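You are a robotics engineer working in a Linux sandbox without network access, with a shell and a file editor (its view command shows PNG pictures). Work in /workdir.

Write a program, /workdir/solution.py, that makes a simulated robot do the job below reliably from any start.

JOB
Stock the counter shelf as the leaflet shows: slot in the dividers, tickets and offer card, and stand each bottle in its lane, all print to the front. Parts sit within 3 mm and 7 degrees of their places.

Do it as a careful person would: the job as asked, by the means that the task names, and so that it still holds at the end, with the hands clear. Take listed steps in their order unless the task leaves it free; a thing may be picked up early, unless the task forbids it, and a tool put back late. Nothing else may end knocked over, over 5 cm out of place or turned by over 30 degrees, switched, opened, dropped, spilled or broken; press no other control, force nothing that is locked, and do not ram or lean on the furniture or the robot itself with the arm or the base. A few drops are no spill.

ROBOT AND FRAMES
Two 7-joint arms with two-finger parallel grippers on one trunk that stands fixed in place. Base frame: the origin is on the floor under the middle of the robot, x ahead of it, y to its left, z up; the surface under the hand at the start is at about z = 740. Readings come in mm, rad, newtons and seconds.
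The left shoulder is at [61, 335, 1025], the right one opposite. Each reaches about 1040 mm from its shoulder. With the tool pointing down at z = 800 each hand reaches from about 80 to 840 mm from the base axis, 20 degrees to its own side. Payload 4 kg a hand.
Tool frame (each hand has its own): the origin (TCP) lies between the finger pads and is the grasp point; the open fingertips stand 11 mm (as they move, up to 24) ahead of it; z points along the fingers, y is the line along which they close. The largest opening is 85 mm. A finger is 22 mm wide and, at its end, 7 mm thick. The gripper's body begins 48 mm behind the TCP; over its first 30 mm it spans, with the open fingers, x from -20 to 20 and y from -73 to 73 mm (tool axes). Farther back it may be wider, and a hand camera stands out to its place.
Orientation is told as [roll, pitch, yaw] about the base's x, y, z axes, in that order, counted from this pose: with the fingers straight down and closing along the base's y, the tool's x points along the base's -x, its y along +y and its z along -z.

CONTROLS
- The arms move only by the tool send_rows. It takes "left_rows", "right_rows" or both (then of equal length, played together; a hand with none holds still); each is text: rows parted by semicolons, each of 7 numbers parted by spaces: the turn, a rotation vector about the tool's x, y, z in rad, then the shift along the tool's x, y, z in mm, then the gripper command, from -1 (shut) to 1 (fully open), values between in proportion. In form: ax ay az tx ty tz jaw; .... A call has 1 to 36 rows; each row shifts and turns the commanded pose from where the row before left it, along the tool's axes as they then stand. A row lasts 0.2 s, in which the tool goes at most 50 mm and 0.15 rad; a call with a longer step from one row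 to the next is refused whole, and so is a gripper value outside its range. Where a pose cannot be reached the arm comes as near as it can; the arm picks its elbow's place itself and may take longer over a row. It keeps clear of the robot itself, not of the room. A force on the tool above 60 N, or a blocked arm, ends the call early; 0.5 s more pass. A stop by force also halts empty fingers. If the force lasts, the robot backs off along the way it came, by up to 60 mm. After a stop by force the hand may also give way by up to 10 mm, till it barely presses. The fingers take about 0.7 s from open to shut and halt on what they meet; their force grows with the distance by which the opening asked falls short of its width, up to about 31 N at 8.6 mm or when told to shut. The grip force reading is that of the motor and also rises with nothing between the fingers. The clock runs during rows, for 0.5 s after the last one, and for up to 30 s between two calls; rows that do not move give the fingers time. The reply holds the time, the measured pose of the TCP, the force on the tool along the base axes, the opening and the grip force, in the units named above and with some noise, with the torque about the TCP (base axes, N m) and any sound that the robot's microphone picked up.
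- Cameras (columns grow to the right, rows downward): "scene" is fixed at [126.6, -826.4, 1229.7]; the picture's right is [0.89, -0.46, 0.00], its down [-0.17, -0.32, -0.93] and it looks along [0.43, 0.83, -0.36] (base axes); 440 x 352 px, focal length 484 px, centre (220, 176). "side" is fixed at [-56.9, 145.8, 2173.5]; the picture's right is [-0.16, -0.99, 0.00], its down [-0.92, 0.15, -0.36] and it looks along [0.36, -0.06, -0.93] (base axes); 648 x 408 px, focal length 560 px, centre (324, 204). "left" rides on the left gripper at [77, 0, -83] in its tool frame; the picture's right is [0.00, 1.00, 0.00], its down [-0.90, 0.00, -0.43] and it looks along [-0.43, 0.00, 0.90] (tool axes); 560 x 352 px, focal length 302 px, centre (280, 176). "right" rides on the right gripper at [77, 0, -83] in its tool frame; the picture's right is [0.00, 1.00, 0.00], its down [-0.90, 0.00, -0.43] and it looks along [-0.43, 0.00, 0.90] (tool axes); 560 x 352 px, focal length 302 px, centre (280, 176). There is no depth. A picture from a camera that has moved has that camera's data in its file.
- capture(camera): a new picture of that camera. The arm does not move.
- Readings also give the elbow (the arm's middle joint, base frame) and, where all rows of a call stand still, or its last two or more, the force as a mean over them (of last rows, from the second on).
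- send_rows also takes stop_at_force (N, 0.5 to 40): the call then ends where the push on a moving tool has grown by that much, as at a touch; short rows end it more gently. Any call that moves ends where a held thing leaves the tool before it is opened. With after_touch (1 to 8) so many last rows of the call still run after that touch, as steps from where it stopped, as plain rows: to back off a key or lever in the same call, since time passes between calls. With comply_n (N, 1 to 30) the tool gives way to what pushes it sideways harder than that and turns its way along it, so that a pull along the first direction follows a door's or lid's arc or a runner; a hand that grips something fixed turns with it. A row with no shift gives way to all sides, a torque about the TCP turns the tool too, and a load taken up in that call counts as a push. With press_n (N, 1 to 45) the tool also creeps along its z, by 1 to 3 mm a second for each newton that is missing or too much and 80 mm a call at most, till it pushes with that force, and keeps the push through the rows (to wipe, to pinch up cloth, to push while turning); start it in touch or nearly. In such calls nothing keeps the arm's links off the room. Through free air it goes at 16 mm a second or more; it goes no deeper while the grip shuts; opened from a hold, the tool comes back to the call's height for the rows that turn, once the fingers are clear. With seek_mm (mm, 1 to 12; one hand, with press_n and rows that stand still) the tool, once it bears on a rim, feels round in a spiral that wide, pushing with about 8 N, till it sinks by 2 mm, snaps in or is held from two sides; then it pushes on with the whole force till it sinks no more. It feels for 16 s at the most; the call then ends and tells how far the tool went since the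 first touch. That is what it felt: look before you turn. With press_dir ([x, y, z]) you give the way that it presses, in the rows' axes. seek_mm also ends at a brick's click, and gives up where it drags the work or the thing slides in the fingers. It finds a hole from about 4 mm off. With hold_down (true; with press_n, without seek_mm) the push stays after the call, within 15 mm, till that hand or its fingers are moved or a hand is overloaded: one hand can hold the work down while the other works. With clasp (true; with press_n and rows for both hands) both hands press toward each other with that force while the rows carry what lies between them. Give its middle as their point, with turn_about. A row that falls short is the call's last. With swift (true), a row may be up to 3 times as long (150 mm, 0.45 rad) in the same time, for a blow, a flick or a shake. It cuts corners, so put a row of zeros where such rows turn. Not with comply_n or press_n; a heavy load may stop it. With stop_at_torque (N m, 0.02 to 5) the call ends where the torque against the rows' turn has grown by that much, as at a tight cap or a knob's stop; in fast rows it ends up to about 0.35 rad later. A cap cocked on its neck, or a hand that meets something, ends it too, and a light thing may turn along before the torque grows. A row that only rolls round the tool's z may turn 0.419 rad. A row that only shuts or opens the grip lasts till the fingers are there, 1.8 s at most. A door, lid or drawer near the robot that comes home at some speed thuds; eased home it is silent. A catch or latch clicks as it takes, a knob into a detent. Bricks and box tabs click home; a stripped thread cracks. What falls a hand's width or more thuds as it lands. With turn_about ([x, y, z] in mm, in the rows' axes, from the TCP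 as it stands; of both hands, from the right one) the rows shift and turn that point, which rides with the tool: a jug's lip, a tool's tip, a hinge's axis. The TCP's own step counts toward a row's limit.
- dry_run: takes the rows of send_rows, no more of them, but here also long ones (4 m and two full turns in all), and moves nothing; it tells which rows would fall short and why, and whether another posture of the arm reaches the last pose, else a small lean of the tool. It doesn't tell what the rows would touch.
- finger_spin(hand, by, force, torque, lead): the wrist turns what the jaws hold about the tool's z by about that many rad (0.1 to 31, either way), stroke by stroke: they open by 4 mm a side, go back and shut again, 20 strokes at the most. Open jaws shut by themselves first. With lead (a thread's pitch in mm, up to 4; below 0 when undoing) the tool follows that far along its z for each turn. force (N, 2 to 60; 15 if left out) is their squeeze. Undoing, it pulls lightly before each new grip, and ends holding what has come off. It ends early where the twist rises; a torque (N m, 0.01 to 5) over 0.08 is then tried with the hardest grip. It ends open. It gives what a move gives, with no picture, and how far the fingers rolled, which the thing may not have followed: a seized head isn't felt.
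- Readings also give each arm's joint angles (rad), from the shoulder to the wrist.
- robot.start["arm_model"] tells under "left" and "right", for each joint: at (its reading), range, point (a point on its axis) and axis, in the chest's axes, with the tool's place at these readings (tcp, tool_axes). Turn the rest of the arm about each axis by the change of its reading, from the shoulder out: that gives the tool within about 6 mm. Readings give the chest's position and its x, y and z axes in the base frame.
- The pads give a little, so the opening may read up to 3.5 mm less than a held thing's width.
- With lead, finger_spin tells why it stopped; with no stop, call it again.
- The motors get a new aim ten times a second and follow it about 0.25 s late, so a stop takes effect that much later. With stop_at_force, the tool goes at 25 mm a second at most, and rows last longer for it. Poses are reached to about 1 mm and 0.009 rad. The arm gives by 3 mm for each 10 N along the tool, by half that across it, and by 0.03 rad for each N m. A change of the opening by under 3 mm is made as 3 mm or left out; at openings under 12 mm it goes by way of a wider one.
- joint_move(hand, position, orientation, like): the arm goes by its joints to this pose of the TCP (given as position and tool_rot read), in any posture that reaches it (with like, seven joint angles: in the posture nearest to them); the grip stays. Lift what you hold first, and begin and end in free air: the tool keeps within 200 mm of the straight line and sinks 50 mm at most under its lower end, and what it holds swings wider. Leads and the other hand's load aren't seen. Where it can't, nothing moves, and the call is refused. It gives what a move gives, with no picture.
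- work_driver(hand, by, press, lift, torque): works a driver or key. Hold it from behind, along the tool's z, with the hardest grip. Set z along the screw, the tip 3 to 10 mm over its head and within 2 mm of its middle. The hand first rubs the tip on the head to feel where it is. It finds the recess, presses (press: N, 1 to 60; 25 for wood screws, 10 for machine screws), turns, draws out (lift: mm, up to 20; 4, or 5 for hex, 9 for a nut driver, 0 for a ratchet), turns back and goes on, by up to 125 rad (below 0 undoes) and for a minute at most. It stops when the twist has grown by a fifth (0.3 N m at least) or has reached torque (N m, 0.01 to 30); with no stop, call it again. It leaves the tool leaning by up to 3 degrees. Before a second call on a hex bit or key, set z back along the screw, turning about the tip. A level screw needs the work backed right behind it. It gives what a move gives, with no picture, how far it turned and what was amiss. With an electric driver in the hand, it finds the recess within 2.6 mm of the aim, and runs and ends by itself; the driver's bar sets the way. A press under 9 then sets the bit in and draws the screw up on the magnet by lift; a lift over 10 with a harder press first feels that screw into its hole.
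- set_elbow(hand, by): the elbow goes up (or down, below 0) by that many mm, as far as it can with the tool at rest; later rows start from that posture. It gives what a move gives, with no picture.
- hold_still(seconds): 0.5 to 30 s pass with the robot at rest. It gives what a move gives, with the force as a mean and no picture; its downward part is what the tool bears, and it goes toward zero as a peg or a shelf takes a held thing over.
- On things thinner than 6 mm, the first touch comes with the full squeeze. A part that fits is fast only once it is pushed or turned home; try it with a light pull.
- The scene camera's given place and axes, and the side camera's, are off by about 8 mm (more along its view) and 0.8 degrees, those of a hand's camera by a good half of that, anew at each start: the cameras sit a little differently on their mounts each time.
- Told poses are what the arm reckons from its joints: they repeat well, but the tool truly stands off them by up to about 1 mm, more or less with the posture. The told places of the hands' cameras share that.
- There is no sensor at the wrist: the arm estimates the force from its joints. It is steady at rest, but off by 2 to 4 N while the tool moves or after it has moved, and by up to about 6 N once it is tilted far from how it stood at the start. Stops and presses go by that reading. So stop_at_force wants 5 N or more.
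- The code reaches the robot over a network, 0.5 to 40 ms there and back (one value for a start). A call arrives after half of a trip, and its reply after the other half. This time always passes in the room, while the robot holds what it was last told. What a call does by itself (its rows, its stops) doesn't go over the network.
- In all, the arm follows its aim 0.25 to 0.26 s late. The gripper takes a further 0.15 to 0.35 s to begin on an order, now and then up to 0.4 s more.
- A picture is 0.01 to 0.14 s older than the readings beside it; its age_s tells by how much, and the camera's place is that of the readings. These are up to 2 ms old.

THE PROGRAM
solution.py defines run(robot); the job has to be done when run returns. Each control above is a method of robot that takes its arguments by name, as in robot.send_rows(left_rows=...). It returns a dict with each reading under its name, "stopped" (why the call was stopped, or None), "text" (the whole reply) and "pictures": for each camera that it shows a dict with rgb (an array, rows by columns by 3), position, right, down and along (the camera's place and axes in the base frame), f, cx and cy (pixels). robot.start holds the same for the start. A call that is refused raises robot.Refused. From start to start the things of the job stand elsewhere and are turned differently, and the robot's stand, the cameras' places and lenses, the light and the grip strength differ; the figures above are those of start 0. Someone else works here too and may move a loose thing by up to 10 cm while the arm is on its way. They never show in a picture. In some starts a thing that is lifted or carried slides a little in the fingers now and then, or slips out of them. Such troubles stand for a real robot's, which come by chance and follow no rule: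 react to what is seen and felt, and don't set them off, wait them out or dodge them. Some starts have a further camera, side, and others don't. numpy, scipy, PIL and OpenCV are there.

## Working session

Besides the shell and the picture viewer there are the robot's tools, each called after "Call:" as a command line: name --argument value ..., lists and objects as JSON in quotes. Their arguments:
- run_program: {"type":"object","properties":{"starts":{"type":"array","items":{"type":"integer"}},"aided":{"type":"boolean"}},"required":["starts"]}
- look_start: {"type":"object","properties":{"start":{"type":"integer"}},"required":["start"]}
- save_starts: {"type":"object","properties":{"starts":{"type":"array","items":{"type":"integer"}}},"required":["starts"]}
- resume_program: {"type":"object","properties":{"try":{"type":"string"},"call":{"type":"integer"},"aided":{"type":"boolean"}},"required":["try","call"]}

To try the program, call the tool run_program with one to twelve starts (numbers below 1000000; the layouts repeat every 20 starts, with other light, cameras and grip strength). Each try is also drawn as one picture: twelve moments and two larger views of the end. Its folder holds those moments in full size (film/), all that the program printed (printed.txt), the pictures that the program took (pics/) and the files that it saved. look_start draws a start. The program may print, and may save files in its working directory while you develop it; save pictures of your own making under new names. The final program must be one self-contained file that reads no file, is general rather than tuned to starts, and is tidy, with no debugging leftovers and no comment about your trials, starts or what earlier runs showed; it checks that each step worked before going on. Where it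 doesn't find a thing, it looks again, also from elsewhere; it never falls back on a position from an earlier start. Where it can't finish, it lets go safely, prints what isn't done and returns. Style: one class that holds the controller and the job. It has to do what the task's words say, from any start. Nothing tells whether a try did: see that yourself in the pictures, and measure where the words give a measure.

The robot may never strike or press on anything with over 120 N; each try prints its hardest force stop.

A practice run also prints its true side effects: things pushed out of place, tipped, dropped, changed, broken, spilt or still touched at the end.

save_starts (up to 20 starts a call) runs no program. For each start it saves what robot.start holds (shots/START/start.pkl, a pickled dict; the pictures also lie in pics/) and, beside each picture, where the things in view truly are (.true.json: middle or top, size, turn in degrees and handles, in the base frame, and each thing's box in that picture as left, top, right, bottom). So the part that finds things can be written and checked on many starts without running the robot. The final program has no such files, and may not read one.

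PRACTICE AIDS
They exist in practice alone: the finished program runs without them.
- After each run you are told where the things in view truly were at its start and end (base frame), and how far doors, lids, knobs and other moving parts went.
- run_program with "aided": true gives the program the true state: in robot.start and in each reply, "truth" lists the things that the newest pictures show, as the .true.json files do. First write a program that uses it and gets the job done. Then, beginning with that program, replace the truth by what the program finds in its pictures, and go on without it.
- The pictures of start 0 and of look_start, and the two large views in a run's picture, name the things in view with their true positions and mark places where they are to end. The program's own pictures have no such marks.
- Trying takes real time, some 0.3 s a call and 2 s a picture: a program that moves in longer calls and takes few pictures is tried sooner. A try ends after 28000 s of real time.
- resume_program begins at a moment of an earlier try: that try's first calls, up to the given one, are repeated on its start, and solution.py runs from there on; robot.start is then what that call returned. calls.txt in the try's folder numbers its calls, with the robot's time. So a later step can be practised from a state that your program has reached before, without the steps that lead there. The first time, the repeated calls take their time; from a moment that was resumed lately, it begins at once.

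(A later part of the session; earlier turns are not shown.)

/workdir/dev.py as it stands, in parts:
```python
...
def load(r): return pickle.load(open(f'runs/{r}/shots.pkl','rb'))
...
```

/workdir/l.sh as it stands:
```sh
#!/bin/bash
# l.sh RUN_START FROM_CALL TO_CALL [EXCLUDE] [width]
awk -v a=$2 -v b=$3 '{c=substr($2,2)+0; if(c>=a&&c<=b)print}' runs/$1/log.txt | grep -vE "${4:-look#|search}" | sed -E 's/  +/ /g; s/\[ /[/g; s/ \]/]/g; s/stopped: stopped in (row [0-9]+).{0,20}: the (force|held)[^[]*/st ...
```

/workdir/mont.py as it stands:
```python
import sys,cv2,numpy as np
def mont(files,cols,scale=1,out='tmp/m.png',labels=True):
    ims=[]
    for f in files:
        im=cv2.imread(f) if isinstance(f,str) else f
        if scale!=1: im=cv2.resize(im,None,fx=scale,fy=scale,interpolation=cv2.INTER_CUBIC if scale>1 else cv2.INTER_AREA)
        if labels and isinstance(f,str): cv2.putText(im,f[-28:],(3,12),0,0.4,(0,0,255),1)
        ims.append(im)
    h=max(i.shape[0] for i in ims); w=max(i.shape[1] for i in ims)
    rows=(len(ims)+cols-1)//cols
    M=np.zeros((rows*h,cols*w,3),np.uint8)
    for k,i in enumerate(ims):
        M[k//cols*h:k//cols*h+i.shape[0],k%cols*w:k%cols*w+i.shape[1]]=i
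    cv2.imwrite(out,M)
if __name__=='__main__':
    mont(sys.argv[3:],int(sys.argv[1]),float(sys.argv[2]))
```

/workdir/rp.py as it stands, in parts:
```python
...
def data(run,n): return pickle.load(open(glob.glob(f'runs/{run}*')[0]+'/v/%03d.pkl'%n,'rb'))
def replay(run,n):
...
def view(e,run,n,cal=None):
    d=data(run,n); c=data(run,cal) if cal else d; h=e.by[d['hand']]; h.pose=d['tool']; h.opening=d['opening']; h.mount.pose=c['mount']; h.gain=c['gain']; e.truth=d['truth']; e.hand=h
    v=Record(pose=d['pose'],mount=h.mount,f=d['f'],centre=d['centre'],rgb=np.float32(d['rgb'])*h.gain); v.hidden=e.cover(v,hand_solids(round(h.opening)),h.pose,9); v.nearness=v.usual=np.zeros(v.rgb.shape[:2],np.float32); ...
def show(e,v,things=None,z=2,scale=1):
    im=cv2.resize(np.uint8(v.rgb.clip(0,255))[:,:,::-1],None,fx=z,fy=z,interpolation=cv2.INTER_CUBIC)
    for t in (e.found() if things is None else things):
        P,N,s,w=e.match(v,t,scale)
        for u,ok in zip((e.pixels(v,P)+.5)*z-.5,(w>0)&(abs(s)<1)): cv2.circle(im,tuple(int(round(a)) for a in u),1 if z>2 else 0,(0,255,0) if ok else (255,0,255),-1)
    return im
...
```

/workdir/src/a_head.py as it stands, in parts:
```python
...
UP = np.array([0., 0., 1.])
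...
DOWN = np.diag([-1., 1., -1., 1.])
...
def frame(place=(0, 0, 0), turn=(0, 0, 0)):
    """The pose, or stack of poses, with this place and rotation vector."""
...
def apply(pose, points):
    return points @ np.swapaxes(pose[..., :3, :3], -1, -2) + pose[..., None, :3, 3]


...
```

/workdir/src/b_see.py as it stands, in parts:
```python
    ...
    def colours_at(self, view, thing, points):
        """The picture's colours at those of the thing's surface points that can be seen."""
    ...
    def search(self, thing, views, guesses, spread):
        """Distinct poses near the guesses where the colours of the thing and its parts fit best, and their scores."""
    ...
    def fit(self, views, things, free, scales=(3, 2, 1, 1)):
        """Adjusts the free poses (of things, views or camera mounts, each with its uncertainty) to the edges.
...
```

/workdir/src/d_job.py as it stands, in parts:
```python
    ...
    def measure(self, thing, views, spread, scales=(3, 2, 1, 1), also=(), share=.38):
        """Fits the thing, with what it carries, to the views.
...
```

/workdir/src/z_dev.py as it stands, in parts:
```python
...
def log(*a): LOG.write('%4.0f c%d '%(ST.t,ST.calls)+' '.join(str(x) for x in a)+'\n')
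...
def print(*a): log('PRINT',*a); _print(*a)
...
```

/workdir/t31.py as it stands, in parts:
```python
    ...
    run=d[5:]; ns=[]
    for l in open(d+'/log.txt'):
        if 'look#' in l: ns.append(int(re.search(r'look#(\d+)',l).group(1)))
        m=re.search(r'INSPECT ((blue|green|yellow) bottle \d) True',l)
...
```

```bash
cd /workdir && ./l.sh 031_start56 780 1060 "search" 140 | head -150
```

```text
c783 look#105 left [485.2 281.7 1019.] y68.2 t0.4 w 39.9 q567 [0. 1.3 1.8] model -1.6 s0.01
c786 look#106 left [612.7 349.6 1017.2] y168.4 t0.4 w 39.9 q567 [-0.2 1.5 0.4] model -0.1 s0.42
c786 fit red bottle 8 301/350 b0.83 d [0.4 0.9 -0.9] [0. -0. -2.3] [514.8 368.6 882.6] y-106.4 t0.1
c786 fit red bottle 8 298/347 b0.82 d [1. -1.3 -0.8] [0. -0. -47.4] [514.9 368.5 882.7] y-105.5 t0.1
c786 fit red bottle 8 131/369 b0.35 d [-3.4 -10.3 -0.2] [0. -0. 22.5] [514.8 368.9 882.6] y35.7 t0.0
c789 look#107 left [506. 339.2 975.9] y73.6 t17.0 w 39.9 q567 [0.3 1.1 1.5] model -1.3 s0.00
c789 fit red bottle 8 221/229 b0.94 d [1.4 -0. 0.6] [0. -0. -1.1]
c793 look#108 left [523.9 396. 976.8] y-107.6 t17.0 w 39.9 q567 [-0.6 1.5 -0.6] model 1.1 s0.06
c793 fit red bottle 8 270/307 b0.89 d [-2.1 -0.3 -0.5] [0. -0. 0.6]
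c793 PICK red bottle 8 red left 0.09 [514.7 369.4 882.8] y-106.9 t0.1 grip [-6.1 1.6 17.4] y165.0 t22.5
c797 look#109 left [517.1 374.8 956.6] y58.1 t22.3 w 39.9 q567 [-0.2 1.5 2.4] model -2.3 s0.49
c797 fit red bottle 8 110/162 b0.73 d [1. 0.4 0.5] [0. -0. -0.1]
c805 held w 25.5
c808 look#110 left [615.2 -30.5 1084.2] y171.8 t22.8 w 25.5 q567 [-0. 1.2 -0.4] model 0.7 s0.56
c808 fit red bottle 8 90/145 b0.87 d [0. -0. -1.] [-0. -0. 1.9]
c808 LOAD left w 25.5 in tool [1.1 -0. -19.5] y-164.3 t22.5 world tilt 0
c808 fit shelf 1226/1689 b0.74 d [0.1 -0.7 -0.1] [-0. -0. 0.] Terr [0.7 -0.7 0.2] 1 tt0
c813 look#111 left [615.4 -32. 973.6] y169.8 t22.5 w 25.5 q567 [-0. 0.9 -0.4] model 0.8 s0.27
c813 fit red bottle 8 65/143 b0.78 d [0. -0. 0.8] [-0. -0. 1.1]
c813 LOAD left w 25.5 in tool [0.8 -0. -18.7] y-163.3 t22.5 world tilt 0
c813 fit shelf 1242/1757 b0.74 d [-0. 0.2 -0.3] [-0. -0. 0.] Terr [0.7 -0.5 0.] 1 tt0
c818 stop row 22 force [25.5, 39.9] [[615.7, -31.4, 905.3]]
c818 LOWER 0.7
c818 release [-20.6 -68.3 147.7] y-0.1 t0.0 F [-0.7, 1.1, -1.1]
c823 look#112 left [594.4 -24. 980.2] y20.6 t16.9 w 39.9 q567 [0.4 1. 1.9] model -1.9 s0.29
c823 fit shelf 1908/2806 b0.65 d [-0.4 -0.1 -0.1] [-0. 0. -0.] Terr [0.4 -0.6 0.2] 1 tt0
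c823 fit red bottle 8 194/287 b0.54 d [-0.4 -2.1 -0.] [0. -0. -3.4]
c823 INSPECT red bottle 8 False [-0.4 -2.1 -0.] [0. -0. -3.4] real 5117 cpu 153
c823 PICK red bottle 8 red right 0.14 [621.5 -34.8 887.2] y3.1 t0.0 grip [-6.1 -1.6 17.4] y-165.0 t22.5
c830 look#113 right [615.6 -37. 960.4] y-161.6 t22.6 w 39.9 q567 [0.3 0.8 -0.4] model -0.5 s0.00
c830 fit shelf 1488/2205 b0.69 d [0.5 0.8 -0.2] [0. -0. 0.] Terr [0.8 0.2 0.1] 1 tt0
c830 fit red bottle 8 99/175 b0.64 d [0.1 -0.1 0.] [-0. -0. -3.2]
c838 held w 25.1
c841 look#114 right [615.2 -35.3 1083.] y-158.4 t22.6 w 25.1 q567 [0.2 1.1 -0.3] model -0.3 s0.34
c841 fit red bottle 8 70/160 b0.71 d [0.1 -0. -0.5] [0. -0. -1.6]
c841 LOAD right w 25.1 in tool [0.9 0. -19.] y164.6 t22.5 world tilt 0
c841 fit shelf 1278/1735 b0.74 d [0.3 -0.2 -0.1] [0. -0. -0.] Terr [1.1 0.1 0.2] 1 tt0
c845 look#115 right [617.3 -34.2 973.7] y-156.9 t22.6 w 25.1 q567 [0.3 0.8 -0.3] model -0.4 s0.04
c845 fit red bottle 8 59/158 b0.65 d [0. -0. 1.8] [0. -0. 2.]
c845 fit red bottle 8 128/170 b0.57 d [0.7 0.6 7.2] [-0.3 -0.5 4.1]
c845 LOAD right w 25.1 in tool [-2.6 -0.3 -12.7] y168.4 t22.1 world tilt 1
c845 fit shelf 1371/1936 b0.72 d [-0.2 0.3 -0.1] [0. -0. 0.] Terr [0.9 0.4 0.2] 1 tt0
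c848 look#116 right [614.8 -35. 1075.7] y-161.0 t22.2 w 25.1 q567 [0.2 1.1 -0.3] model -0.4 s0.33
c848 fit red bottle 8 95/162 b0.69 d [-0. -0. -3.5] [-0. 0. 2.8]
c848 LOAD right w 25.1 in tool [-1.2 -0.3 -15.9] y171.1 t22.1 world tilt 0
c848 fit shelf 1304/1750 b0.75 d [-0.2 -0.4 -0.1] [0. -0. -0.] Terr [0.7 -0. 0.2] 1 tt0
c853 look#117 right [615.5 -34.9 969.5] y-163.9 t22.1 w 25.1 q567 [0.3 0.8 -0.4] model -0.6 s0.04
c853 fit red bottle 8 109/162 b0.77 d [-0. 0. 0.2] [-0. 0. 0.2]
c853 LOAD right w 25.1 in tool [-1.3 -0.3 -15.7] y171.2 t22.1 world tilt 0
c853 fit shelf 1390/1961 b0.72 d [-0.2 0.2 -0.1] [0. -0. 0.1] Terr [0.5 0.2 0.2] 1 tt0
c857 stop row 17 force [39.9, 25.1] [[615.5, -33.7, 911.3]]
c857 LOWER 10.0
c860 look#118 right [615.5 -33.3 1079.3] y-163.9 t22.0 w 25.1 q567 [0.2 1.1 -0.4] model -0.5 s0.36
c860 fit red bottle 8 60/165 b0.65 d [-0. -0. -1.8] [-0. 0. 2.8]
c860 fit red bottle 8 112/164 b0.49 d [-0. -0.2 -2.3] [-0. 0.8 -0.4]
c860 LOAD right w 25.1 in tool [-0.3 -0.1 -17.8] y170.8 t22.9 world tilt 1
c860 fit shelf 1292/1730 b0.75 d [0.1 -0.2 -0.1] [0. -0. -0.1] Terr [0.7 0. 0.2] 1 tt0
c865 look#119 right [614.6 -32.3 971.] y-163.5 t22.9 w 25.1 q567 [0.3 0.8 -0.4] model -0.6 s0.02
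c865 fit red bottle 8 106/159 b0.73 d [0. 0. 3.] [-0. -0. 0.]
c865 LOAD right w 25.1 in tool [-1.5 -0.1 -15.1] y170.9 t22.9 world tilt 0
c865 fit shelf 1400/2007 b0.71 d [0.1 0. -0.1] [0. -0. 0.] Terr [0.8 0. 0.2] 1 tt0
c870 stop row 17 force [39.9, 25.1] [[614.0, -31.8, 911.1]]
c870 LOWER 10.6
c873 look#120 right [615.9 -35.9 1078.] y-163.5 t22.8 w 25.1 q567 [0.2 1.1 -0.4] model -0.4 s0.32
c873 fit red bottle 8 96/160 b0.70 d [-0.1 -0. -0.4] [0. 0. 0.6]
c873 LOAD right w 25.1 in tool [-1.3 -0.1 -15.4] y171.5 t22.9 world tilt 0
c873 fit shelf 1253/1712 b0.73 d [-0.2 -0.2 -0.1] [0. -0. -0.1] Terr [0.6 -0.1 0.2] 0 tt0
c878 look#121 right [615.3 -35.2 967.8] y-164.0 t22.7 w 25.1 q567 [0.3 0.8 -0.4] model -0.6 s0.02
c878 fit red bottle 8 99/161 b0.71 d [0. 0. -1.] [-0. 0. -0.7]
c878 LOAD right w 25.1 in tool [-0.9 -0.1 -16.3] y170.9 t22.9 world tilt 0
c878 fit shelf 1400/1992 b0.71 d [0.3 0.3 -0.2] [0. -0. 0.] Terr [0.9 0.2 0.1] 1 tt0
c883 stop row 17 force [39.9, 25.1] [[614.9, -35.1, 911.1]]
c883 LOWER 9.4
c886 look#122 right [615.5 -34. 1079.5] y-163.5 t22.8 w 25.1 q567 [0.2 1.1 -0.3] model -0.5 s0.33
c886 fit red bottle 8 90/161 b0.67 d [-0. -0. 0.4] [-0. 0. 0.4]
c886 LOAD right w 25.1 in tool [-1.1 -0.1 -15.9] y171.2 t22.9 world tilt 0
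c886 fit shelf 1285/1734 b0.75 d [-0.2 -0.4 -0.1] [0. -0. -0.] Terr [0.7 -0.2 0.2] 1 tt0
c891 look#123 right [617. -34.1 968.9] y-163.9 t22.7 w 25.1 q567 [0.3 0.8 -0.4] model -0.6 s0.03
c891 fit red bottle 8 82/159 b0.64 d [0. -0. 2.1] [-0. 0. -0.6]
c891 LOAD right w 25.1 in tool [-1.9 -0.1 -14.] y170.7 t22.9 world tilt 0
c891 fit shelf 1390/1960 b0.73 d [0.2 0.4 -0.1] [0. -0. 0.] Terr [0.9 0.1 0.2] 1 tt0
c896 stop row 17 force [39.9, 25.1] [[616.8, -33.2, 911.1]]
c896 LOWER 11.8
c899 look#124 right [613.3 -34.7 1077.4] y-163.5 t22.8 w 25.1 q567 [0.2 1.1 -0.4] model -0.5 s0.31
c899 fit red bottle 8 82/162 b0.64 d [-0. -0. -3.6] [-0. 0. 0.3]
c899 LOAD right w 25.1 in tool [-0.5 -0.1 -17.3] y170.9 t22.9 world tilt 0
c899 fit shelf 1318/1748 b0.75 d [0. -0.3 -0.1] [-0. -0. -0.] Terr [1. -0.1 0.2] 1 tt0
c904 look#125 right [614.2 -34.5 971.] y-163.6 t22.7 w 25.1 q567 [0.3 0.8 -0.4] model -0.6 s0.02
c904 fit red bottle 8 93/162 b0.69 d [-0. -0. 1.3] [-0. 0. -0.5]
c904 LOAD right w 25.1 in tool [-1. -0.1 -16.1] y170.4 t22.9 world tilt 0
c904 fit shelf 1398/1999 b0.71 d [-0.2 0.2 -0.2] [0. -0. 0.] Terr [0.8 0. 0.1] 1 tt0
c909 stop row 17 force [39.9, 25.1] [[614.3, -34.3, 911.1]]
c909 LOWER 9.6
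c912 look#126 right [612.9 -32.1 1079.3] y-163.1 t23.2 w 25.1 q567 [0.2 1.1 -0.3] model -0.5 s0.31
c912 fit red bottle 8 79/162 b0.64 d [-0. -0. -1.8] [-0. 0. 0.5]
c912 LOAD right w 25.1 in tool [-0.3 -0.1 -17.8] y170.9 t22.9 world tilt 0
c912 fit shelf 1281/1715 b0.75 d [0.1 -0.1 -0.1] [0. -0. -0.] Terr [0.9 -0.1 0.2] 1 tt0
c917 look#127 right [615.3 -31.1 971.5] y-163.6 t23.0 w 25.1 q567 [0.2 0.8 -0.4] model -0.6 s0.03
c917 fit red bottle 8 81/162 b0.62 d [-0. -0. 3.4] [-0. 0. 0.3]
c917 LOAD right w 25.1 in tool [-1.6 -0.1 -14.6] y171.2 t22.9 world tilt 0
c917 fit shelf 1424/1997 b0.72 d [0. 0.3 -0.1] [0. -0. 0.] Terr [0.9 0.2 0.2] 1 tt0
c922 stop row 16 force [39.9, 25.1] [[614.7, -30.7, 911.2]]
c922 LOWER 11.2
c925 look#128 right [615.7 -37.3 1078.] y-163.4 t23.1 w 25.1 q567 [0.2 1.1 -0.3] model -0.5 s0.31
c925 fit red bottle 8 52/161 b0.59 d [-0.1 -0. -1.7] [-0. 0. 0.3]
c925 fit red bottle 8 98/164 b0.47 d [0.4 -0. -0.8] [-0.3 0.7 0.1]
c925 LOAD right w 25.1 in tool [-1.6 0. -15.5] y171.4 t23.7 world tilt 1
c925 fit shelf 1283/1721 b0.74 d [-0. -0.3 -0.1] [-0. -0. -0.1] Terr [0.9 -0.1 0.2] 1 tt0
c930 look#129 right [615.4 -37.1 969.4] y-163.8 t23.9 w 25.1 q567 [0.2 0.7 -0.4] model -0.6 s0.00
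c930 fit red bottle 8 83/163 b0.61 d [0. 0. 5.2] [-0. -0. -0.8]
c930 LOAD right w 25.1 in tool [-3.8 -0. -10.7] y170.7 t23.7 world tilt 0
c930 fit shelf 1391/1972 b0.71 d [0. 0.3 -0.2] [0. -0. 0.] Terr [0.9 0.2 0.1] 1 tt0
c935 stop row 16 force [39.9, 25.1] [[615.2, -36.7, 910.5]]
c935 LOWER 15.1
c935 PRINT Setback: the red bottle 8 does not go into its place
c942 look#130 left [523. 130.9 1057.3] y-70.3 t79.6 w 84.7 q567 [-1.4 1.1 -1.] model 1.0 s0.00
c943 look#131 right [547.3 -26.4 1125.4] y131.5 t33.0 w 25.1 q567 [0.3 1. -1.8] model -2.0 s0.29
c943 fit red bottle 8 238/485 b0.46 d [0.4 0. -2.8] [0.3 0.4 1.] [556.2 -28.4 1115.] y-58.8 t27.5
c943 fit red bottle 8 247/505 b0.39 d [0.3 0.5 -3.2] [-0.1 -1. 1.3] [555.5 -27.9 1114.5] y121.6 t27.6
c943 EXAMINE right 25.1 True [-0.1 0.4 -2.8] [0.3 0.4 1.] #131
c951 look#132 right [614.4 -34.5 1076.7] y-164.4 t24.5 w 25.1 q567 [0.2 1. -0.4] model -0.5 s0.27
c951 fit red bottle 8 86/163 b0.59 d [0. 0. 3.3] [-0. -0. -0.4]
c951 LOAD right w 25.1 in tool [-4.4 0. -10.4] y171.1 t24.0 world tilt 0
c951 fit shelf 1233/1678 b0.73 d [0. -0.2 -0.1] [0. -0. -0.] Terr [0.9 0. 0.2] 1 tt0
c956 look#133 right [615. -34.4 963.] y-163.5 t23.8 w 25.1 q567 [0.2 0.7 -0.4] model -0.6 s0.00
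c956 fit red bottle 8 76/159 b0.58 d [0. 0. 1.8] [-0. -0. -0.5]
c956 LOAD right w 25.1 in tool [-5.2 0. -8.8] y170.6 t24.0 world tilt 0
c956 fit shelf 1395/2007 b0.70 d [0. 0.2 -0.2] [0. -0. -0.] Terr [0.9 0.2 0.1] 1 tt0
c961 stop row 15 force [84.7, 25.1] [[615.0, -34.1, 910.6]]
c961 LOWER 17.7
c964 look#134 right [614. -33. 1071.1] y-162.8 t23.8 w 25.1 q567 [0.2 1. -0.3] model -0.5 s0.27
c964 fit red bottle 8 75/162 b0.59 d [-0.1 0. -0.6] [-0. 0. 0.8]
c964 LOAD right w 25.1 in tool [-4.9 -0. -9.3] y171.3 t24.1 world tilt 0
c964 fit shelf 1282/1729 b0.73 d [0.1 -0.3 -0.1] [-0. -0. -0.] Terr [1. -0.1 0.2] 1 tt0
c969 look#135 right [614.1 -32.9 961.9] y-163.9 t24.1 w 25.1 q567 [0.2 0.7 -0.4] model -0.6 s0.00
c969 fit red bottle 8 71/162 b0.60 d [-0. 0. 2.] [-0. 0. 0.2]
c969 LOAD right w 25.1 in tool [-5.7 -0. -7.5] y171.5 t24.1 world tilt 0
c969 fit shelf 1406/2012 b0.70 d [-0.1 0.1 -0.1] [0. -0. 0.] Terr [0.9 -0. 0.2] 1 tt0
c974 stop row 15 force [84.7, 25.1] [[614.8, -32.2, 910.7]]
c974 LOWER 19.0
c977 look#136 right [615.1 -37. 1070.2] y-164.4 t24.0 w 25.1 q567 [0.2 1. -0.3] model -0.5 s0.26
c977 fit red bottle 8 46/162 b0.55 d [-0.1 0. -1.3] [-0. 0. 1.2]
c977 fit red bottle 8 87/156 b0.35 d [0.3 0.6 -0.6] [-0.3 0.7 0.5]
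c977 LOAD right w 25.1 in tool [-5.8 -0.5 -8.2] y172.1 t24.8 world tilt 1
c977 fit shelf 1277/1726 b0.74 d [-0.1 -0.1 -0.1] [-0. -0. -0.] Terr [0.7 -0.1 0.2] 1 tt0
c982 look#137 right [612.8 -36.7 960.3] y-164.3 t24.9 w 25.1 q567 [0.2 0.7 -0.4] model -0.7 s0.00
c982 fit red bottle 8 69/156 b0.56 d [0. 0. 2.4] [-0. -0. -0.]
c982 LOAD right w 25.1 in tool [-6.9 -0.5 -6.1] y172.0 t24.8 world tilt 0
c982 fit shelf 1404/2038 b0.69 d [0.3 0.2 -0.1] [0. -0. -0.] Terr [1. 0.1 0.1] 1 tt0
c987 stop row 14 force [84.7, 25.1] [[614.4, -36.7, 910.4]]
```

```bash
cd /workdir && cat rp.py; ls runs/031_start56 runs/031_start56/pics | head -20
```

```text
"replay harness: e,v=replay(run,n)"
import pickle,time,sys,glob
exec(compile(''.join(open(f'src/{p}.py').read() for p in ['a_head','b_init','b_see','c_move','d_job']),'src','exec'))
from mont import mont
np.set_printoptions(precision=2,suppress=True,linewidth=170)
def desc(p): return '%s y%.1f t%.1f'%(np.round(p[:3,3],1),np.degrees(np.arctan2(-p[0,1],p[1,1])),np.degrees(np.arccos(np.clip(p[2,2],-1,1))))
def data(run,n): return pickle.load(open(glob.glob(f'runs/{run}*')[0]+'/v/%03d.pkl'%n,'rb'))
def replay(run,n):
    class R: start=pickle.load(open('shots/11/start.pkl','rb')); Refused=KeyError
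    e=Stocker(R()); d=data(run,n); e.table=d['table']; e.by={t.name:t for t in e.things+e.hands}
    for name,kind,col,pose,base in d['things']:
        if kind=='ticket' and col:
            t=e.by[name]=e.by[name[name.index('ticket'):]]; t.name=name; t.colour=col; t.solids=plate_solids(kind,PRODUCTS[col][0])
    for name,kind,col,pose,base in d['things']:
        t=e.by[name]; t.pose=pose; t.base=base and e.by[base]
        if base in SIDES: t.base.load=t
    return e,view(e,run,n)
def view(e,run,n,cal=None):
    d=data(run,n); c=data(run,cal) if cal else d; h=e.by[d['hand']]; h.pose=d['tool']; h.opening=d['opening']; h.mount.pose=c['mount']; h.gain=c['gain']; e.truth=d['truth']; e.hand=h
    v=Record(pose=d['pose'],mount=h.mount,f=d['f'],centre=d['centre'],rgb=np.float32(d['rgb'])*h.gain); v.hidden=e.cover(v,hand_solids(round(h.opening)),h.pose,9); v.nearness=v.usual=np.zeros(v.rgb.shape[:2],np.float32); return v
def show(e,v,things=None,z=2,scale=1):
    im=cv2.resize(np.uint8(v.rgb.clip(0,255))[:,:,::-1],None,fx=z,fy=z,interpolation=cv2.INTER_CUBIC)
    for t in (e.found() if things is None else things):
        P,N,s,w=e.match(v,t,scale)
        for u,ok in zip((e.pixels(v,P)+.5)*z-.5,(w>0)&(abs(s)<1)): cv2.circle(im,tuple(int(round(a)) for a in u),1 if z>2 else 0,(0,255,0) if ok else (255,0,255),-1)
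    return im
def pics(run,ns,cols=2,z=1): mont([cv2.putText(cv2.resize(data(run,n)['rgb'][:,:,::-1],None,fx=z,fy=z),str(n),(4,16),0,.6,(0,0,255)) for n in ns],cols,1,'tmp/m.png')
runs/031_start56:
calls.txt
film
film.png
log.txt
pics
printed.txt
solution.py
v

runs/031_start56/pics:
000_left.json
000_left.png
000_right.json
000_right.png
000_scene.json
000_scene.png
000_side.json
000_side.png
008_left.json
```

```bash
cd /workdir && export OMP_NUM_THREADS=1 OPENBLAS_NUM_THREADS=1 && cat > t32.py <<'E'
from rp import *
ims=[]
for n in (113,114,115,117,129,131):
    e,v=replay('031_start56',n)
    im=show(e,v,[e.by['red bottle 8']],z=2)
    ims.append(cv2.putText(im[100:704,260:860].copy(),str(n),(4,16),0,.6,(0,0,255)))
mont(ims,3,1,'tmp/m.png')
E
python t32.py
```

```text
(no output)
```

View /workdir/tmp/m.png

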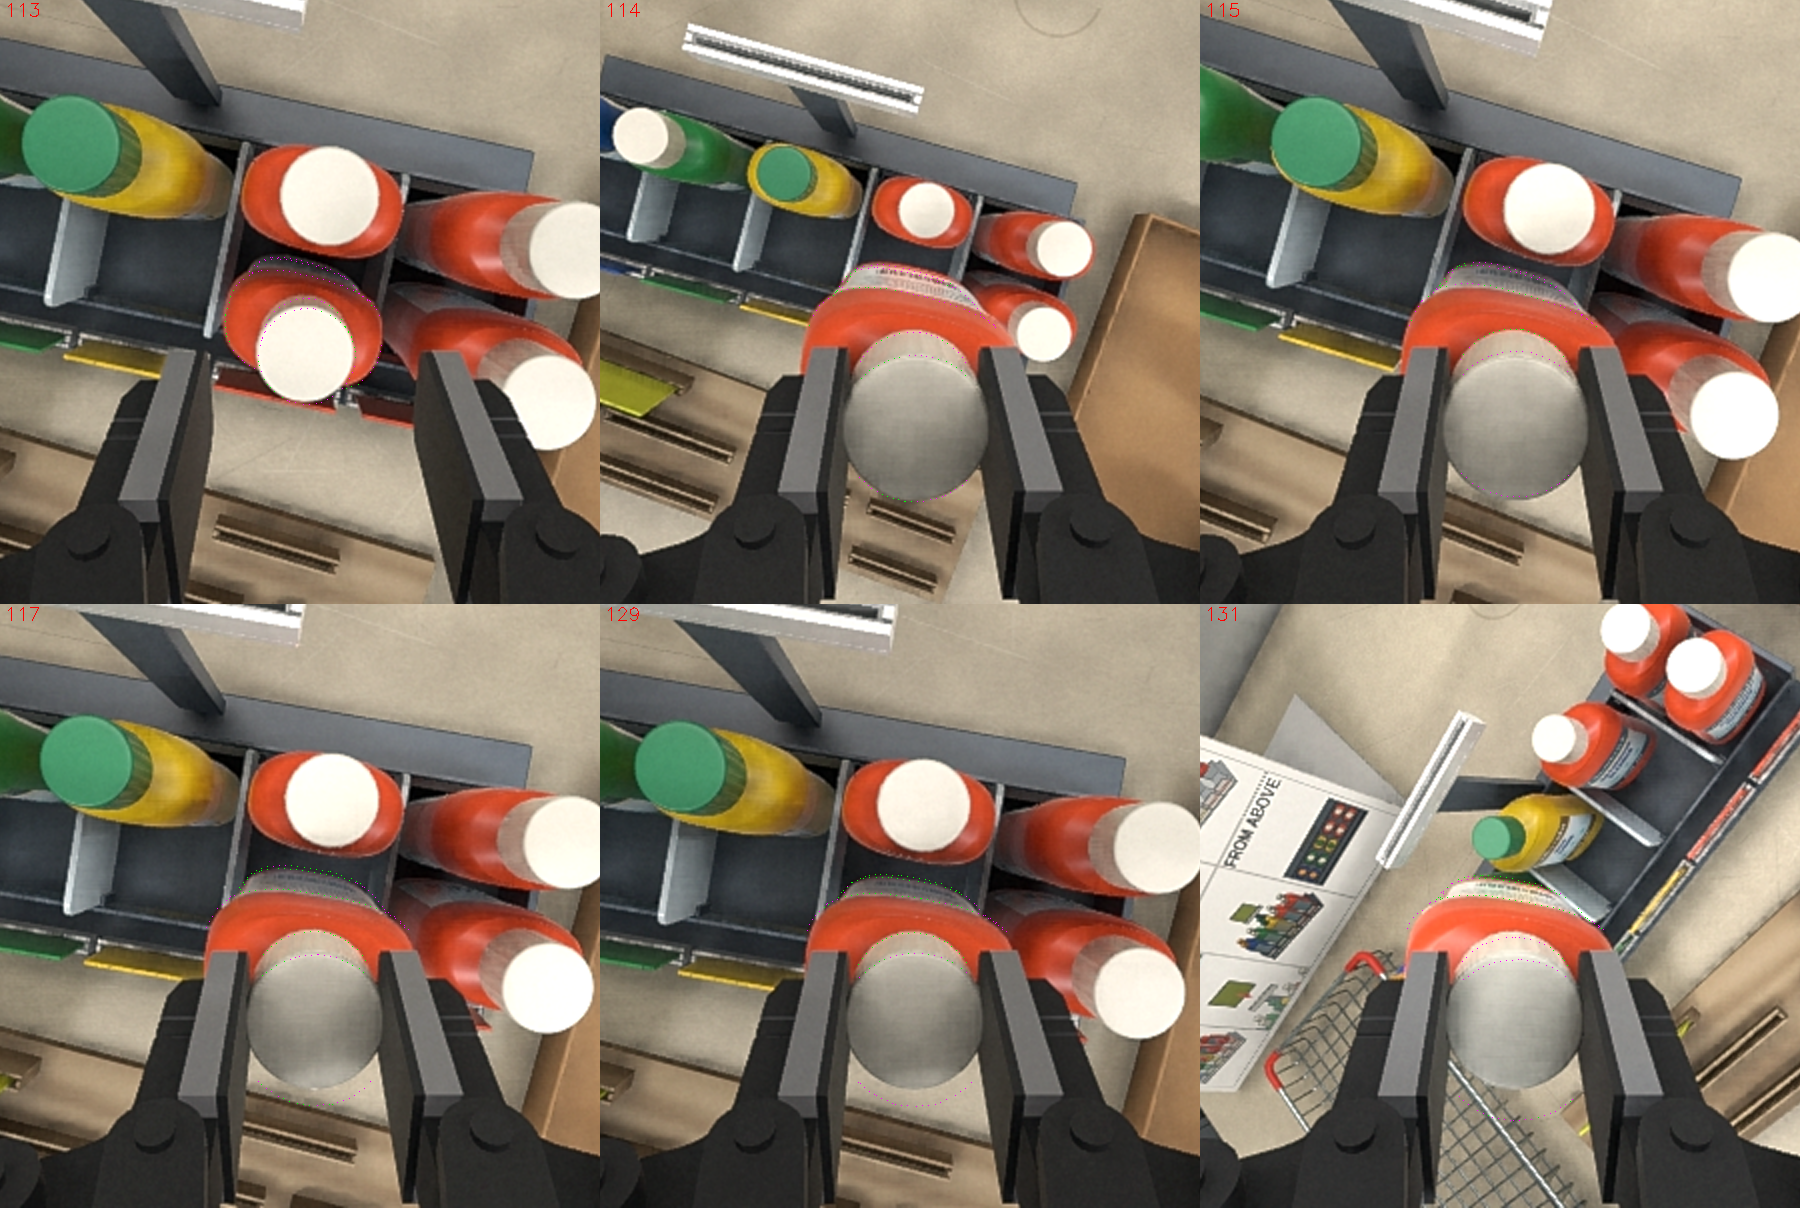

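```bash
cd /workdir && export OMP_NUM_THREADS=1 OPENBLAS_NUM_THREADS=1 && cat > t33a.py <<'E'
from rp import *
import re,os
cases=[]
for d in sorted(glob.glob('runs/03[01]_*')):
    run=os.path.basename(d); cur=None; n=0
    for l in open(d+'/log.txt'):
        m=re.search(r'look#(\d+)',l)
        if m: n=int(m[1])
        if 'PICK' in l:
            m=re.search(r'PICK (\w+ bottle \d)',l); cur=m and dict(run=run,name=m[1],views=[],pos=[])
        elif 'EXAMINE' in l: cur=None
        elif cur and 'LOAD' in l:
            cur['views'].append(n); cur['pos'].append(np.array(re.search(r'in tool \[(.*?)\]',l)[1].split(),float))
        elif cur and 'LOWER' in l:
            nominal={t[0]:t[3] for t in data(run,cur['views'][0])['things']}[cur['name']]
            est=-apply(inv(nominal)@DOWN,cur['pos'][-1][None])[0,2]
            cur.update(nominal=nominal,est=est,true=est+float(l.split('LOWER')[1].split()[0]),opening=data(run,cur['views'][0])['opening']); cases.append(cur); cur=None
pickle.dump(cases,open('tmp/held.pkl','wb'))
for cap in (True,False):
    c=[x for x in cases if (x['opening']<30)==cap]
    print(len(c),np.percentile([x['true'] for x in c],[0,5,25,50,75,90,95,100]),np.percentile([x['true']-x['est'] for x in c],[0,5,25,50,75,90,95,100]))
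    print([(x['run'][-2:],x['views'][-1],round(x['true'],1),round(x['est'],1)) for x in c if x['true']>3.5].__repr__().replace('np.float64',''))
E
python t33a.py
```

```text
247 [-2.18 -1.13 -0.32  0.04  0.51  1.1   1.87  9.89] [-5.2  -1.8  -0.15  0.5   1.3   2.04  2.8  10.  ]
[('43', 75, (3.8), (6.1)), ('43', 158, (4.1), (4.4)), ('44', 110, (6.1), (5.9)), ('46', 81, (3.7), (8.9)), ('48', 110, (6.5), (5.7)), ('49', 129, (9.9), (9.2)), ('42', 65, (4.8), (4.6)), ('42', 73, (4.4), (2.5)), ('42', 83, (5.2), (5.9)), ('56', 117, (6.6), (-3.4))]
82 [-1.52 -1.11 -0.13  0.46  1.64  5.07  5.27  7.24] [-1.3  -0.39  0.13  0.65  1.2   4.79  5.6   6.2 ]
[('31', 51, (4.0), (-0.7)), ('40', 108, (5.2), (-0.9)), ('44', 58, (5.3), (5.5)), ('48', 99, (4.7), (0.0)), ('49', 78, (5.2), (-0.4)), ('49', 102, (3.9), (-0.2)), ('41', 55, (6.2), (7.5)), ('41', 66, (4.5), (-0.8)), ('50', 74, (5.5), (-0.7)), ('50', 93, (7.2), (6.9)), ('51', 49, (4.5), (-0.5)), ('52', 60, (4.9), (0.5)), ('53', 56, (4.3), (-0.5)), ('55', 61, (5.1), (-0.5)), ('56', 73, (5.4), (-0.6)), ('56', 96, (4.3), (0.9)), ('59', 49, (5.2), (-0.6))]
```

```bash
cd /workdir && export OMP_NUM_THREADS=1 OPENBLAS_NUM_THREADS=1 && cat > t33.py <<'E'
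from rp import *
cases=[c for c in pickle.load(open('tmp/held.pkl','rb')) if c['opening']<30]
cases=[c for k,c in enumerate(cases) if c['true']>2.5 or abs(c['true']-c['est'])>2.8 or k%5==0]
def old(e,b,v):
    if not e.measure(b,[v],np.array([.1,.1,4,.0004,.0004,.002])): e.measure(b,[v],np.array([2,2,4,.01,.01,.05]),(5,4,3,2,1,1))
def shade(e,b,v):
    cap=b.solids[2]; c=e.colours_at(v,b,[(x,y,11.2) for x,y in product(range(-6,7,3),repeat=2)])
    b.solids[2]=Record(**{**vars(cap),'colour':np.median(c,axis=0)}); return cap
def v1(e,b,v):
    cap=shade(e,b,v); old(e,b,v); b.solids[2]=cap
def v2(e,b,v,sh=True):
    cap=shade(e,b,v) if sh else b.solids[2]
    r=[]
    for by in (0,4,8,12):
        b.pose=b.nominal@frame(-by*UP); m,t,k=e.fit([v],[b],[(b,np.array([.1,.1,4,.0004,.0004,.002]))],(3,2,1,1)); r.append((m.sum()/t.sum(),b.pose))
    e.q,b.pose=max(r,key=lambda x:x[0]); b.solids[2]=cap
def v3(e,b,v): v2(e,b,v,False)
def v4(e,b,v):
    cap=shade(e,b,v)
    e.measure(b,[v],np.array([.1,.1,4,.0004,.0004,.002]),(5,4,3,2,1,1),share=.3); b.solids[2]=cap
out=[]
for c in cases:
    row=[]
    e,_=replay(c['run'],c['views'][0]); b=e.by[c['name']]; b.nominal=c['nominal']
    for f in (old,v1,v2,v3,v4):
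        b.pose=c['nominal']
        for n in c['views']: f(e,b,view(e,c['run'],n))
        row.append(-(inv(c['nominal'])@b.pose)[2,3]-c['true'])
    out.append(row)
    if max(map(abs,row))>3: print(c['run'],c['views'][-1],c['name'],'%.1f'%c['true'],np.round(row,1))
out=np.array(out); print(len(out),out.mean(0),out.std(0),abs(out).max(0))
E
time python t33.py
```

```text
030_start31 77 yellow bottle 7 -0.1 [-3.3 -0.9 -0.   0.4 -0.2]
030_start40 94 yellow bottle 2 -0.6 [4.6 4.1 5.6 4.7 4.4]
030_start40 132 yellow bottle 7 -0.3 [3.4 3.3 3.7 3.7 3.1]
030_start43 97 yellow bottle 2 -0.1 [-3.   0.   1.5  2.9  1.3]
030_start44 99 red bottle 3 0.8 [-4.4 -3.  -2.5 -3.6 -2.8]
030_start46 81 yellow bottle 2 3.7 [-4.7 -3.9  9.7 10.2  9.3]
030_start46 88 red bottle 3 0.4 [-4.6 -2.8 -3.2 -4.8 -2.8]
030_start46 95 red bottle 4 0.1 [-4.6 -4.5 -2.3 -4.4 -4.2]
030_start47 71 green bottle 6 -1.4 [-0.7 -0.7  4.8  4.8  1.4]
031_start42 73 blue bottle 5 4.4 [-2.3 -2.1 -3.  -3.  -2.1]
031_start42 106 blue bottle 0 -1.2 [-0.4 -0.4 14.   0.5  1.6]
031_start52 90 red bottle 9 0.3 [-3.6 -3.3 -3.4 -3.7 -4.3]
031_start53 100 blue bottle 0 1.3 [-3.3 -3.2 -3.  -2.9 -3.2]
031_start54 82 red bottle 3 0.5 [-3.3 -3.3 -2.8 -3.4 -3.3]
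031_start55 106 green bottle 6 -0.1 [-3.2 14.7 18.9 -1.8 15.6]
031_start56 117 red bottle 8 6.6 [-10.  -10.6  -8.4  -3.4  -6.6]
031_start59 85 red bottle 9 -0.2 [-8.4 -9.  -3.9 -7.9 -8.9]
71 [-1.08 -0.69  0.18 -0.31 -0.38] [2.31 2.8  3.67 2.55 3.  ] [10.02 14.66 18.89 10.17 15.6 ]
real	2m22.940s
user	2m22.317s
sys	0m0.319s
```

```bash
cd /workdir && grep -E "PRINT|PICK|calib|LOCATE|INSPECT|END" runs/031_start57/log.txt | cut -c1-150 | head -70; grep -nE "red bottle" runs/031_start57/log.txt | head -60 | cut -c1-150
```

```text
  59 c38 PRINT Setback: the rack is not to be seen
 147 c76   calib [87. 85. 78. 76. 81. 90. 72. 78. 84. 85.] [(array([-5.1, -4. , 10.8]), array([ 8.2, 10.1,  5.3])), (array([-1.9,  0.9,  7.8]), array(
 147 c76 PICK divider 1 None left 0.00 [300.1 224.  793.9] y1.8 t0.0 grip [ 0.   0.  15.6] y90.0 t0.0
 233 c110 INSPECT divider 1 True [0.  0.7 0. ] [ 0.  -0.4 -0. ] Terr [ 0.5 -0.6  0.4] 0 tt0 real 850 cpu 128
 233 c110 PICK divider 3 None right 0.00 [303.9 121.4 794.4] y1.8 t0.0 grip [ 0.   0.  15.6] y-90.0 t0.0
 295 c145 INSPECT divider 3 True [-0.2 -0.4  0.2] [-0.   0.6 -0. ] Terr [ 0.6 -0.2  0.8] 0 tt0 real 1017 cpu 129
 295 c145 PICK divider 2 None right 0.00 [266.1 121.1 794.1] y1.8 t0.0 grip [0.  0.  3.1] y-90.0 t0.0
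 342 c173 INSPECT divider 2 True [-0.1  0.8  0.2] [0.  0.4 0. ] Terr [0.  0.2 0.6] 0 tt0 real 1164 cpu 131
 342 c173 PICK divider 0 None right 0.00 [262.7 223.5 794.1] y1.8 t0.0 grip [0.  0.  3.1] y-90.0 t0.0
 390 c202 INSPECT divider 0 True [ 0.1 -0.4 -0.2] [0.  0.8 0. ] Terr [ 0.1 -0.2  0.3] 0 tt0 real 1342 cpu 132
 390 c202 PICK ticket 3 blue left 0.00 [309.7 -59.9 777.9] y1.8 t0.0 grip [ 0.   3.3 11.7] y90.0 t11.2
 447 c233 INSPECT ticket 3 True [-0.   1.1 -0. ] [ 0.   0.1 -0. ] Terr [ 0.  -0.3  0.1] 0 tt0 real 1569 cpu 133
 447 c233 PICK ticket 0 green left 0.00 [268.4  18.1 778. ] y1.8 t0.0 grip [ 0.  0. 10.] y90.0 t0.0
 464 c245 PRINT Setback: the left hand has lost its part
 473 c251 PICK ticket 0 green left 0.00 [268.7  18.2 778. ] y1.8 t0.5 grip [ 0.  0. 10.] y90.0 t0.0
 521 c280 INSPECT ticket 0 True [-0.1 -0.6 -0.4] [-0.   0.3 -0. ] Terr [ 0.3 -0.4 -0.4] 0 tt0 real 1862 cpu 136
 521 c280 PICK ticket 4 yellow left 0.00 [346.  -19.4 778.1] y1.8 t0.0 grip [ 0.  0. 10.] y90.0 t0.0
 566 c306 INSPECT ticket 4 True [-0.1 -0.6 -0.3] [-0. -0.  0.] Terr [ 0.1 -0.8 -0.2] 0 tt0 real 2041 cpu 138
 566 c306 PICK ticket 1 red left 0.00 [306.4  19.5 778. ] y1.7 t0.0 grip [ 0.  0. 10.] y90.0 t0.0
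 614 c335 INSPECT ticket 1 True [-0.1 -0.9 -0.5] [-0. -0.  0.] Terr [-0.4 -0.3 -0.5] 0 tt0 real 2229 cpu 140
 614 c335 PICK ticket 2 red left 0.00 [270.8 -61.9 777.9] y1.8 t0.0 grip [ 0.  0. 10.] y90.0 t0.0
 687 c381 INSPECT ticket 2 True [-0.  -0.7 -0. ] [-0.  -0.2 -0. ] Terr [-0.7  0.  -0.1] 0 tt0 real 2550 cpu 142
 687 c381 PICK red bottle 8 red left 0.13 [445.7 352.7 760.9] y-88.2 t90.0 grip [-12.1   0.  -69.6] y180.0 t70.0
 735 c408 PICK red bottle 8 red left 0.36 [443.8 412.4 883. ] y-100.0 t0.0 grip [-3.1  0.8 16.8] y165.0 t11.2
 786 c438 INSPECT red bottle 8 True [-0.3 -0.2  0. ] [0.  0.  2.9] T? real 2885 cpu 146
 786 c438 PICK red bottle 4 red left 0.14 [527.  355.2 761. ] y-88.2 t90.0 grip [-12.1   0.  -69.6] y180.0 t70.0
 833 c465 PICK red bottle 4 red left 0.38 [525.2 414.9 883. ] y-80.0 t0.0 grip [-3.2  0.  16.8] y180.0 t11.2
 884 c496 INSPECT red bottle 4 True [-0.8  0.8 -0. ] [0. 0. 0.] T? real 3206 cpu 150
 888 c499 PICK blue bottle 5 blue left 0.09 [ 332.7 -183.5  882.3] y20.9 t0.1 grip [-2.8  1.6 16.8] y150.0 t11.2
 939 c527 INSPECT blue bottle 5 True [0.2 0.4 0. ] [ 0.   0.  -3.6] Terr [ 0.3 -0.5  0.5] -1 tt0 real 3363 cpu 152
 939 c527 PICK green bottle 1 green left 0.17 [ 504.  -181.8  882.3] y-33.9 t0.1 grip [-6.1  1.6 17.4] y165.0 t22.5
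 987 c554 INSPECT green bottle 1 True [0.5 0.7 0. ] [-0.   0.  -0.8] Terr [ 0.1 -0.6  0.4] 0 tt0 real 3523 cpu 155
1001 c561 PICK yellow bottle 7 yellow right 0.05 [ 418.3 -182.1  882.9] y130.6 t0.0 grip [-6.4  0.  17.4] y180.0 t22.5
1056 c593 INSPECT yellow bottle 7 True [-0.8  1.  -0. ] [ 0.   0.  -0.4] Terr [ 0.6 -0.1 -0. ] -0 tt0 real 3723 cpu 158
1056 c593 PICK red bottle 3 red left 0.16 [359.2 477.7 760.5] y91.8 t90.1 grip [-12.7   0.  -71.8] y180.0 t80.0
1122 c625 PICK red bottle 3 red left 0.40 [361.1 418.  882.6] y-100.0 t0.0 grip [-3.2  0.  16.8] y180.0 t11.2
1178 c657 INSPECT red bottle 3 True [-0.5 -1.   0. ] [ 0.   0.  -0.1] T? real 4104 cpu 163
1430 c775 PRINT Stopped, as the red bottle 9 is nowhere to be seen. Not done: red bottle, blue bottle, green bottle, yellow bottle, card.
1443 c781 END real 4742
59: 147 c76   search red bottle 3 [47. 42. 41.] [546.6 349.3 882.7] y-113.7 t0.1
60: 147 c76   search red bottle 3 [114. 112. 107.] [356.8 477.6 760.1] y92.2 t90.1
61: 147 c76   fit red bottle 3 462/526 b0.84 d [-0.3 -2.4 -0. ] [ 0.4  0.  -0. ] [359.2 477.7 760.5] y91.8 t90.1 T?
62: 147 c76   fit red bottle 3 378/450 b0.81 d [-0.9 -0.7  1.4] [1. 0. 0.] [445.6 352.8 760.7] y-88.2 t90.0 T?
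63: 147 c76   fit red bottle 3 369/432 b0.83 d [0.1 2.6 0.8] [-2.3  0.   0. ] [527.  355.2 760.9] y-88.2 t90.0 T?
64: 147 c76   fit red bottle 3 354/581 b0.63 d [-0.7  7.6  3.6] [-4.4 -0.   0. ] [364.5 315.5 760.7] y-88.1 t90.0 T?
65: 147 c76   fit red bottle 3 354/444 b0.74 d [ 0.7 -1.3  0.1] [ 0.4  0.  -0. ] [281.7 348.1 760.1] y-88.2 t90.0 T?
66: 147 c76   search red bottle 4 [60. 53. 53.] [286.8 411.9 884.3] y170.9 t0.0
67: 147 c76   search red bottle 4 [109. 106. 104.] [525.5 353.7 760.8] y-88.7 t90.0
68: 147 c76   fit red bottle 4 370/434 b0.83 d [-0.1  1.5 -1.5] [-0.4  0.   0. ] [527.  355.2 761. ] y-88.2 t90.0 T?
69: 147 c76   fit red bottle 4 380/451 b0.82 d [ 0.9  3.4 -3.3] [-2.3  0.   0. ] [445.7 352.8 760.9] y-88.2 t90.0 T?
70: 147 c76   fit red bottle 4 354/444 b0.74 d [-0.8 -2.1 -2. ] [ 1.9  0.  -0. ] [281.7 348.1 760.1] y-88.2 t89.9 T?
71: 147 c76   fit red bottle 4 230/403 b0.56 d [ 1.7 -2.8  1.9] [ 3. -0. -0.] [277.2 510.5 759.8] y91.3 t90.0 T?
72: 147 c76   fit red bottle 4 213/351 b0.52 d [-1.2  0.2 -0.6] [ 0.1 -0.  -0. ] [441.2 514.8 760.9] y91.3 t90.1 T?
73: 147 c76   search red bottle 8 [41. 40. 39.] [290.9 417.5 884.7] y162.3 t0.0
74: 147 c76   search red bottle 8 [98. 98. 86.] [280.7 351.3 757.4] y-87.5 t90.0
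75: 147 c76   fit red bottle 8 355/444 b0.74 d [-2.5  0.7  3. ] [0.8 0.  0. ] [281.6 348.3 759.9] y-88.2 t90.0 T?
76: 147 c76   fit red bottle 8 384/451 b0.83 d [ 2.2 -0.6 -0.3] [0.2 0.  0. ] [445.7 352.7 760.9] y-88.2 t90.0 T?
77: 147 c76   fit red bottle 8 232/404 b0.56 d [ 1.6 -3.4  4.9] [ 3.7 -0.  -0. ] [277.2 510.6 759.8] y91.3 t90.0 T?
78: 147 c76   fit red bottle 8 214/354 b0.52 d [-1.1 -2.3  3.1] [ 2. -0. -0.] [441.2 514.8 761. ] y91.3 t90.0 T?
79: 147 c76   search red bottle 9 [54. 54. 40.] [286.5 415.5 881.7] y111.0 t0.0
80: 147 c76   search red bottle 9 [111.  78.  72.] [284.9 347.  760.7] y-86.7 t89.9
81: 147 c76   fit red bottle 9 355/445 b0.74 d [ 0.5 -3.1 -1.3] [ 1.5  0.  -0. ] [281.7 348.1 760.1] y-88.2 t89.9 T?
82: 147 c76   fit red bottle 9 355/445 b0.74 d [ 0.8 19.7  0.2] [-17.9   0.    0. ] [281.6 348.2 759.9] y-88.3 t90.1 T?
83: 147 c76   fit red bottle 9 229/404 b0.55 d [ 1.1 -6.6  8.7] [ 5. -0. -0.] [277.2 510.6 759.7] y91.3 t90.0 T?
275: 687 c381 PICK red bottle 8 red left 0.13 [445.7 352.7 760.9] y-88.2 t90.0 grip [-12.1   0.  -69.6] y180.0 t70.0
277: 696 c385   fit red bottle 8 447/502 b0.83 d [-0.5 -0.   1.6] [0.1 0.  0. ]  T?
280: 713 c396   fit red bottle 8 269/477 b0.40 d [ 0.3  0.1 -0.5] [ 0.  -0.   0.2]  T?
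283: 722 c401   fit red bottle 8 253/469 b0.35 d [ 0.1  0.  -0.1] [-0.  0.  0.]  T?
288: 735 c408 PICK red bottle 8 red left 0.36 [443.8 412.4 883. ] y-100.0 t0.0 grip [-3.1  0.8 16.8] y165.0 t11.2
290: 740 c412   fit red bottle 8 169/197 b0.78 d [1.6 0.  0.6] [ 0.  -0.   0.5]  T?
293: 756 c423   fit red bottle 8 127/207 b0.84 d [ 0.1 -0.1 -1.6] [-0.  -0.  -4.2]  T?
297: 766 c428   fit red bottle 8 135/208 b0.85 d [0.1 0.1 0.7] [ 0.  -0.  -1.2]  T?
305: 786 c438   fit red bottle 8 200/265 b0.76 d [-0.3 -0.2  0. ] [0.  0.  2.9]  T?
306: 786 c438 INSPECT red bottle 8 True [-0.3 -0.2  0. ] [0.  0.  2.9] T? real 2885 cpu 146
307: 786 c438 PICK red bottle 4 red left 0.14 [527.  355.2 761. ] y-88.2 t90.0 grip [-12.1   0.  -69.6] y180.0 t70.0
309: 795 c442   fit red bottle 4 393/523 b0.60 d [-0.3 -0.3  1.4] [-0.  0.  0.]  T?
312: 812 c453   fit red bottle 4 266/469 b0.33 d [ 0.  -0.3 -0.5] [-0.   0.  -0.1]  T?
315: 821 c458   fit red bottle 4 257/470 b0.34 d [ 0.  0. -0.] [-0.   0.   0.2]  T?
320: 833 c465 PICK red bottle 4 red left 0.38 [525.2 414.9 883. ] y-80.0 t0.0 grip [-3.2  0.  16.8] y180.0 t11.2
322: 838 c469   fit red bottle 4 187/203 b0.88 d [1.7 0.8 0.6] [-0.  -0.  -0.4]  T?
325: 854 c480   fit red bottle 4 145/202 b0.82 d [0.1 0.  1. ] [-0.  -0.  -0.7]  T?
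329: 864 c485   fit red bottle 4 148/210 b0.83 d [ 0.   0.  -0.3] [ 0.  -0.  -0.1]  T?
337: 884 c496   fit red bottle 4 187/267 b0.70 d [-0.8  0.8 -0. ] [0. 0. 0.]  T?
338: 884 c496 INSPECT red bottle 4 True [-0.8  0.8 -0. ] [0. 0. 0.] T? real 3206 cpu 150
400:1056 c593 PICK red bottle 3 red left 0.16 [359.2 477.7 760.5] y91.8 t90.1 grip [-12.7   0.  -71.8] y180.0 t80.0
402:1077 c602   fit red bottle 3 481/530 b0.86 d [-0.9 -3.  -0.9] [ 0.1  0.  -0. ] [362.2 476.9 761.4] y91.7 t90.1 T?
405:1102 c615   fit red bottle 3 194/396 b0.39 d [ 0.2 -0.1  1.3] [-0. -0. -0.]  T?
408:1112 c620   fit red bottle 3 186/376 b0.34 d [0.2 0.  0.1] [-0. -0.  0.]  T?
413:1122 c625 PICK red bottle 3 red left 0.40 [361.1 418.  882.6] y-100.0 t0.0 grip [-3.2  0.  16.8] y180.0 t11.2
415:1128 c629   fit red bottle 3 184/201 b0.86 d [1.2 2.  1. ] [-0.  -0.   0.2]  T?
418:1147 c641   fit red bottle 3 155/202 b0.90 d [ 0.1  0.  -1.9] [-0.   0.  -2.1]  T?
422:1157 c646   fit red bottle 3 160/199 b0.91 d [0.1 0.1 0.1] [-0. -0. -0.]  T?
430:1178 c657   fit red bottle 3 170/256 b0.65 d [-0.5 -1.   0. ] [ 0.   0.  -0.1]  T?
431:1178 c657 INSPECT red bottle 3 True [-0.5 -1.   0. ] [ 0.   0.  -0.1] T? real 4104 cpu 163
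437:1193 c667   search red bottle 9 [8. 5. 5.] [520.5 -88.2 755.2] y88.1 t96.7
438:1193 c667   fit red bottle 9 14/30 b0.20 d [ 0.2  0.9 -3.8] [2.7 3.5 0.2] [520.5 -84.4 756.5] y91.6 t96.0 T?
439:1193 c667   fit red bottle 9 33/92 b0.26 d [-0.5  4.  -5.4] [ 0.5 -3.6  3.7] [475.6 -89.2 807.5] y74.4 t86.6 T?
445:1214 c676   search red bottle 9 [12.  6.  4.] [380.5 257.4 836.5] y143.9 t73.6
451:1245 c690   search red bottle 9 [4. 4. 2.] [482.2 -98.4 752. ] y56.4 t113.4
```

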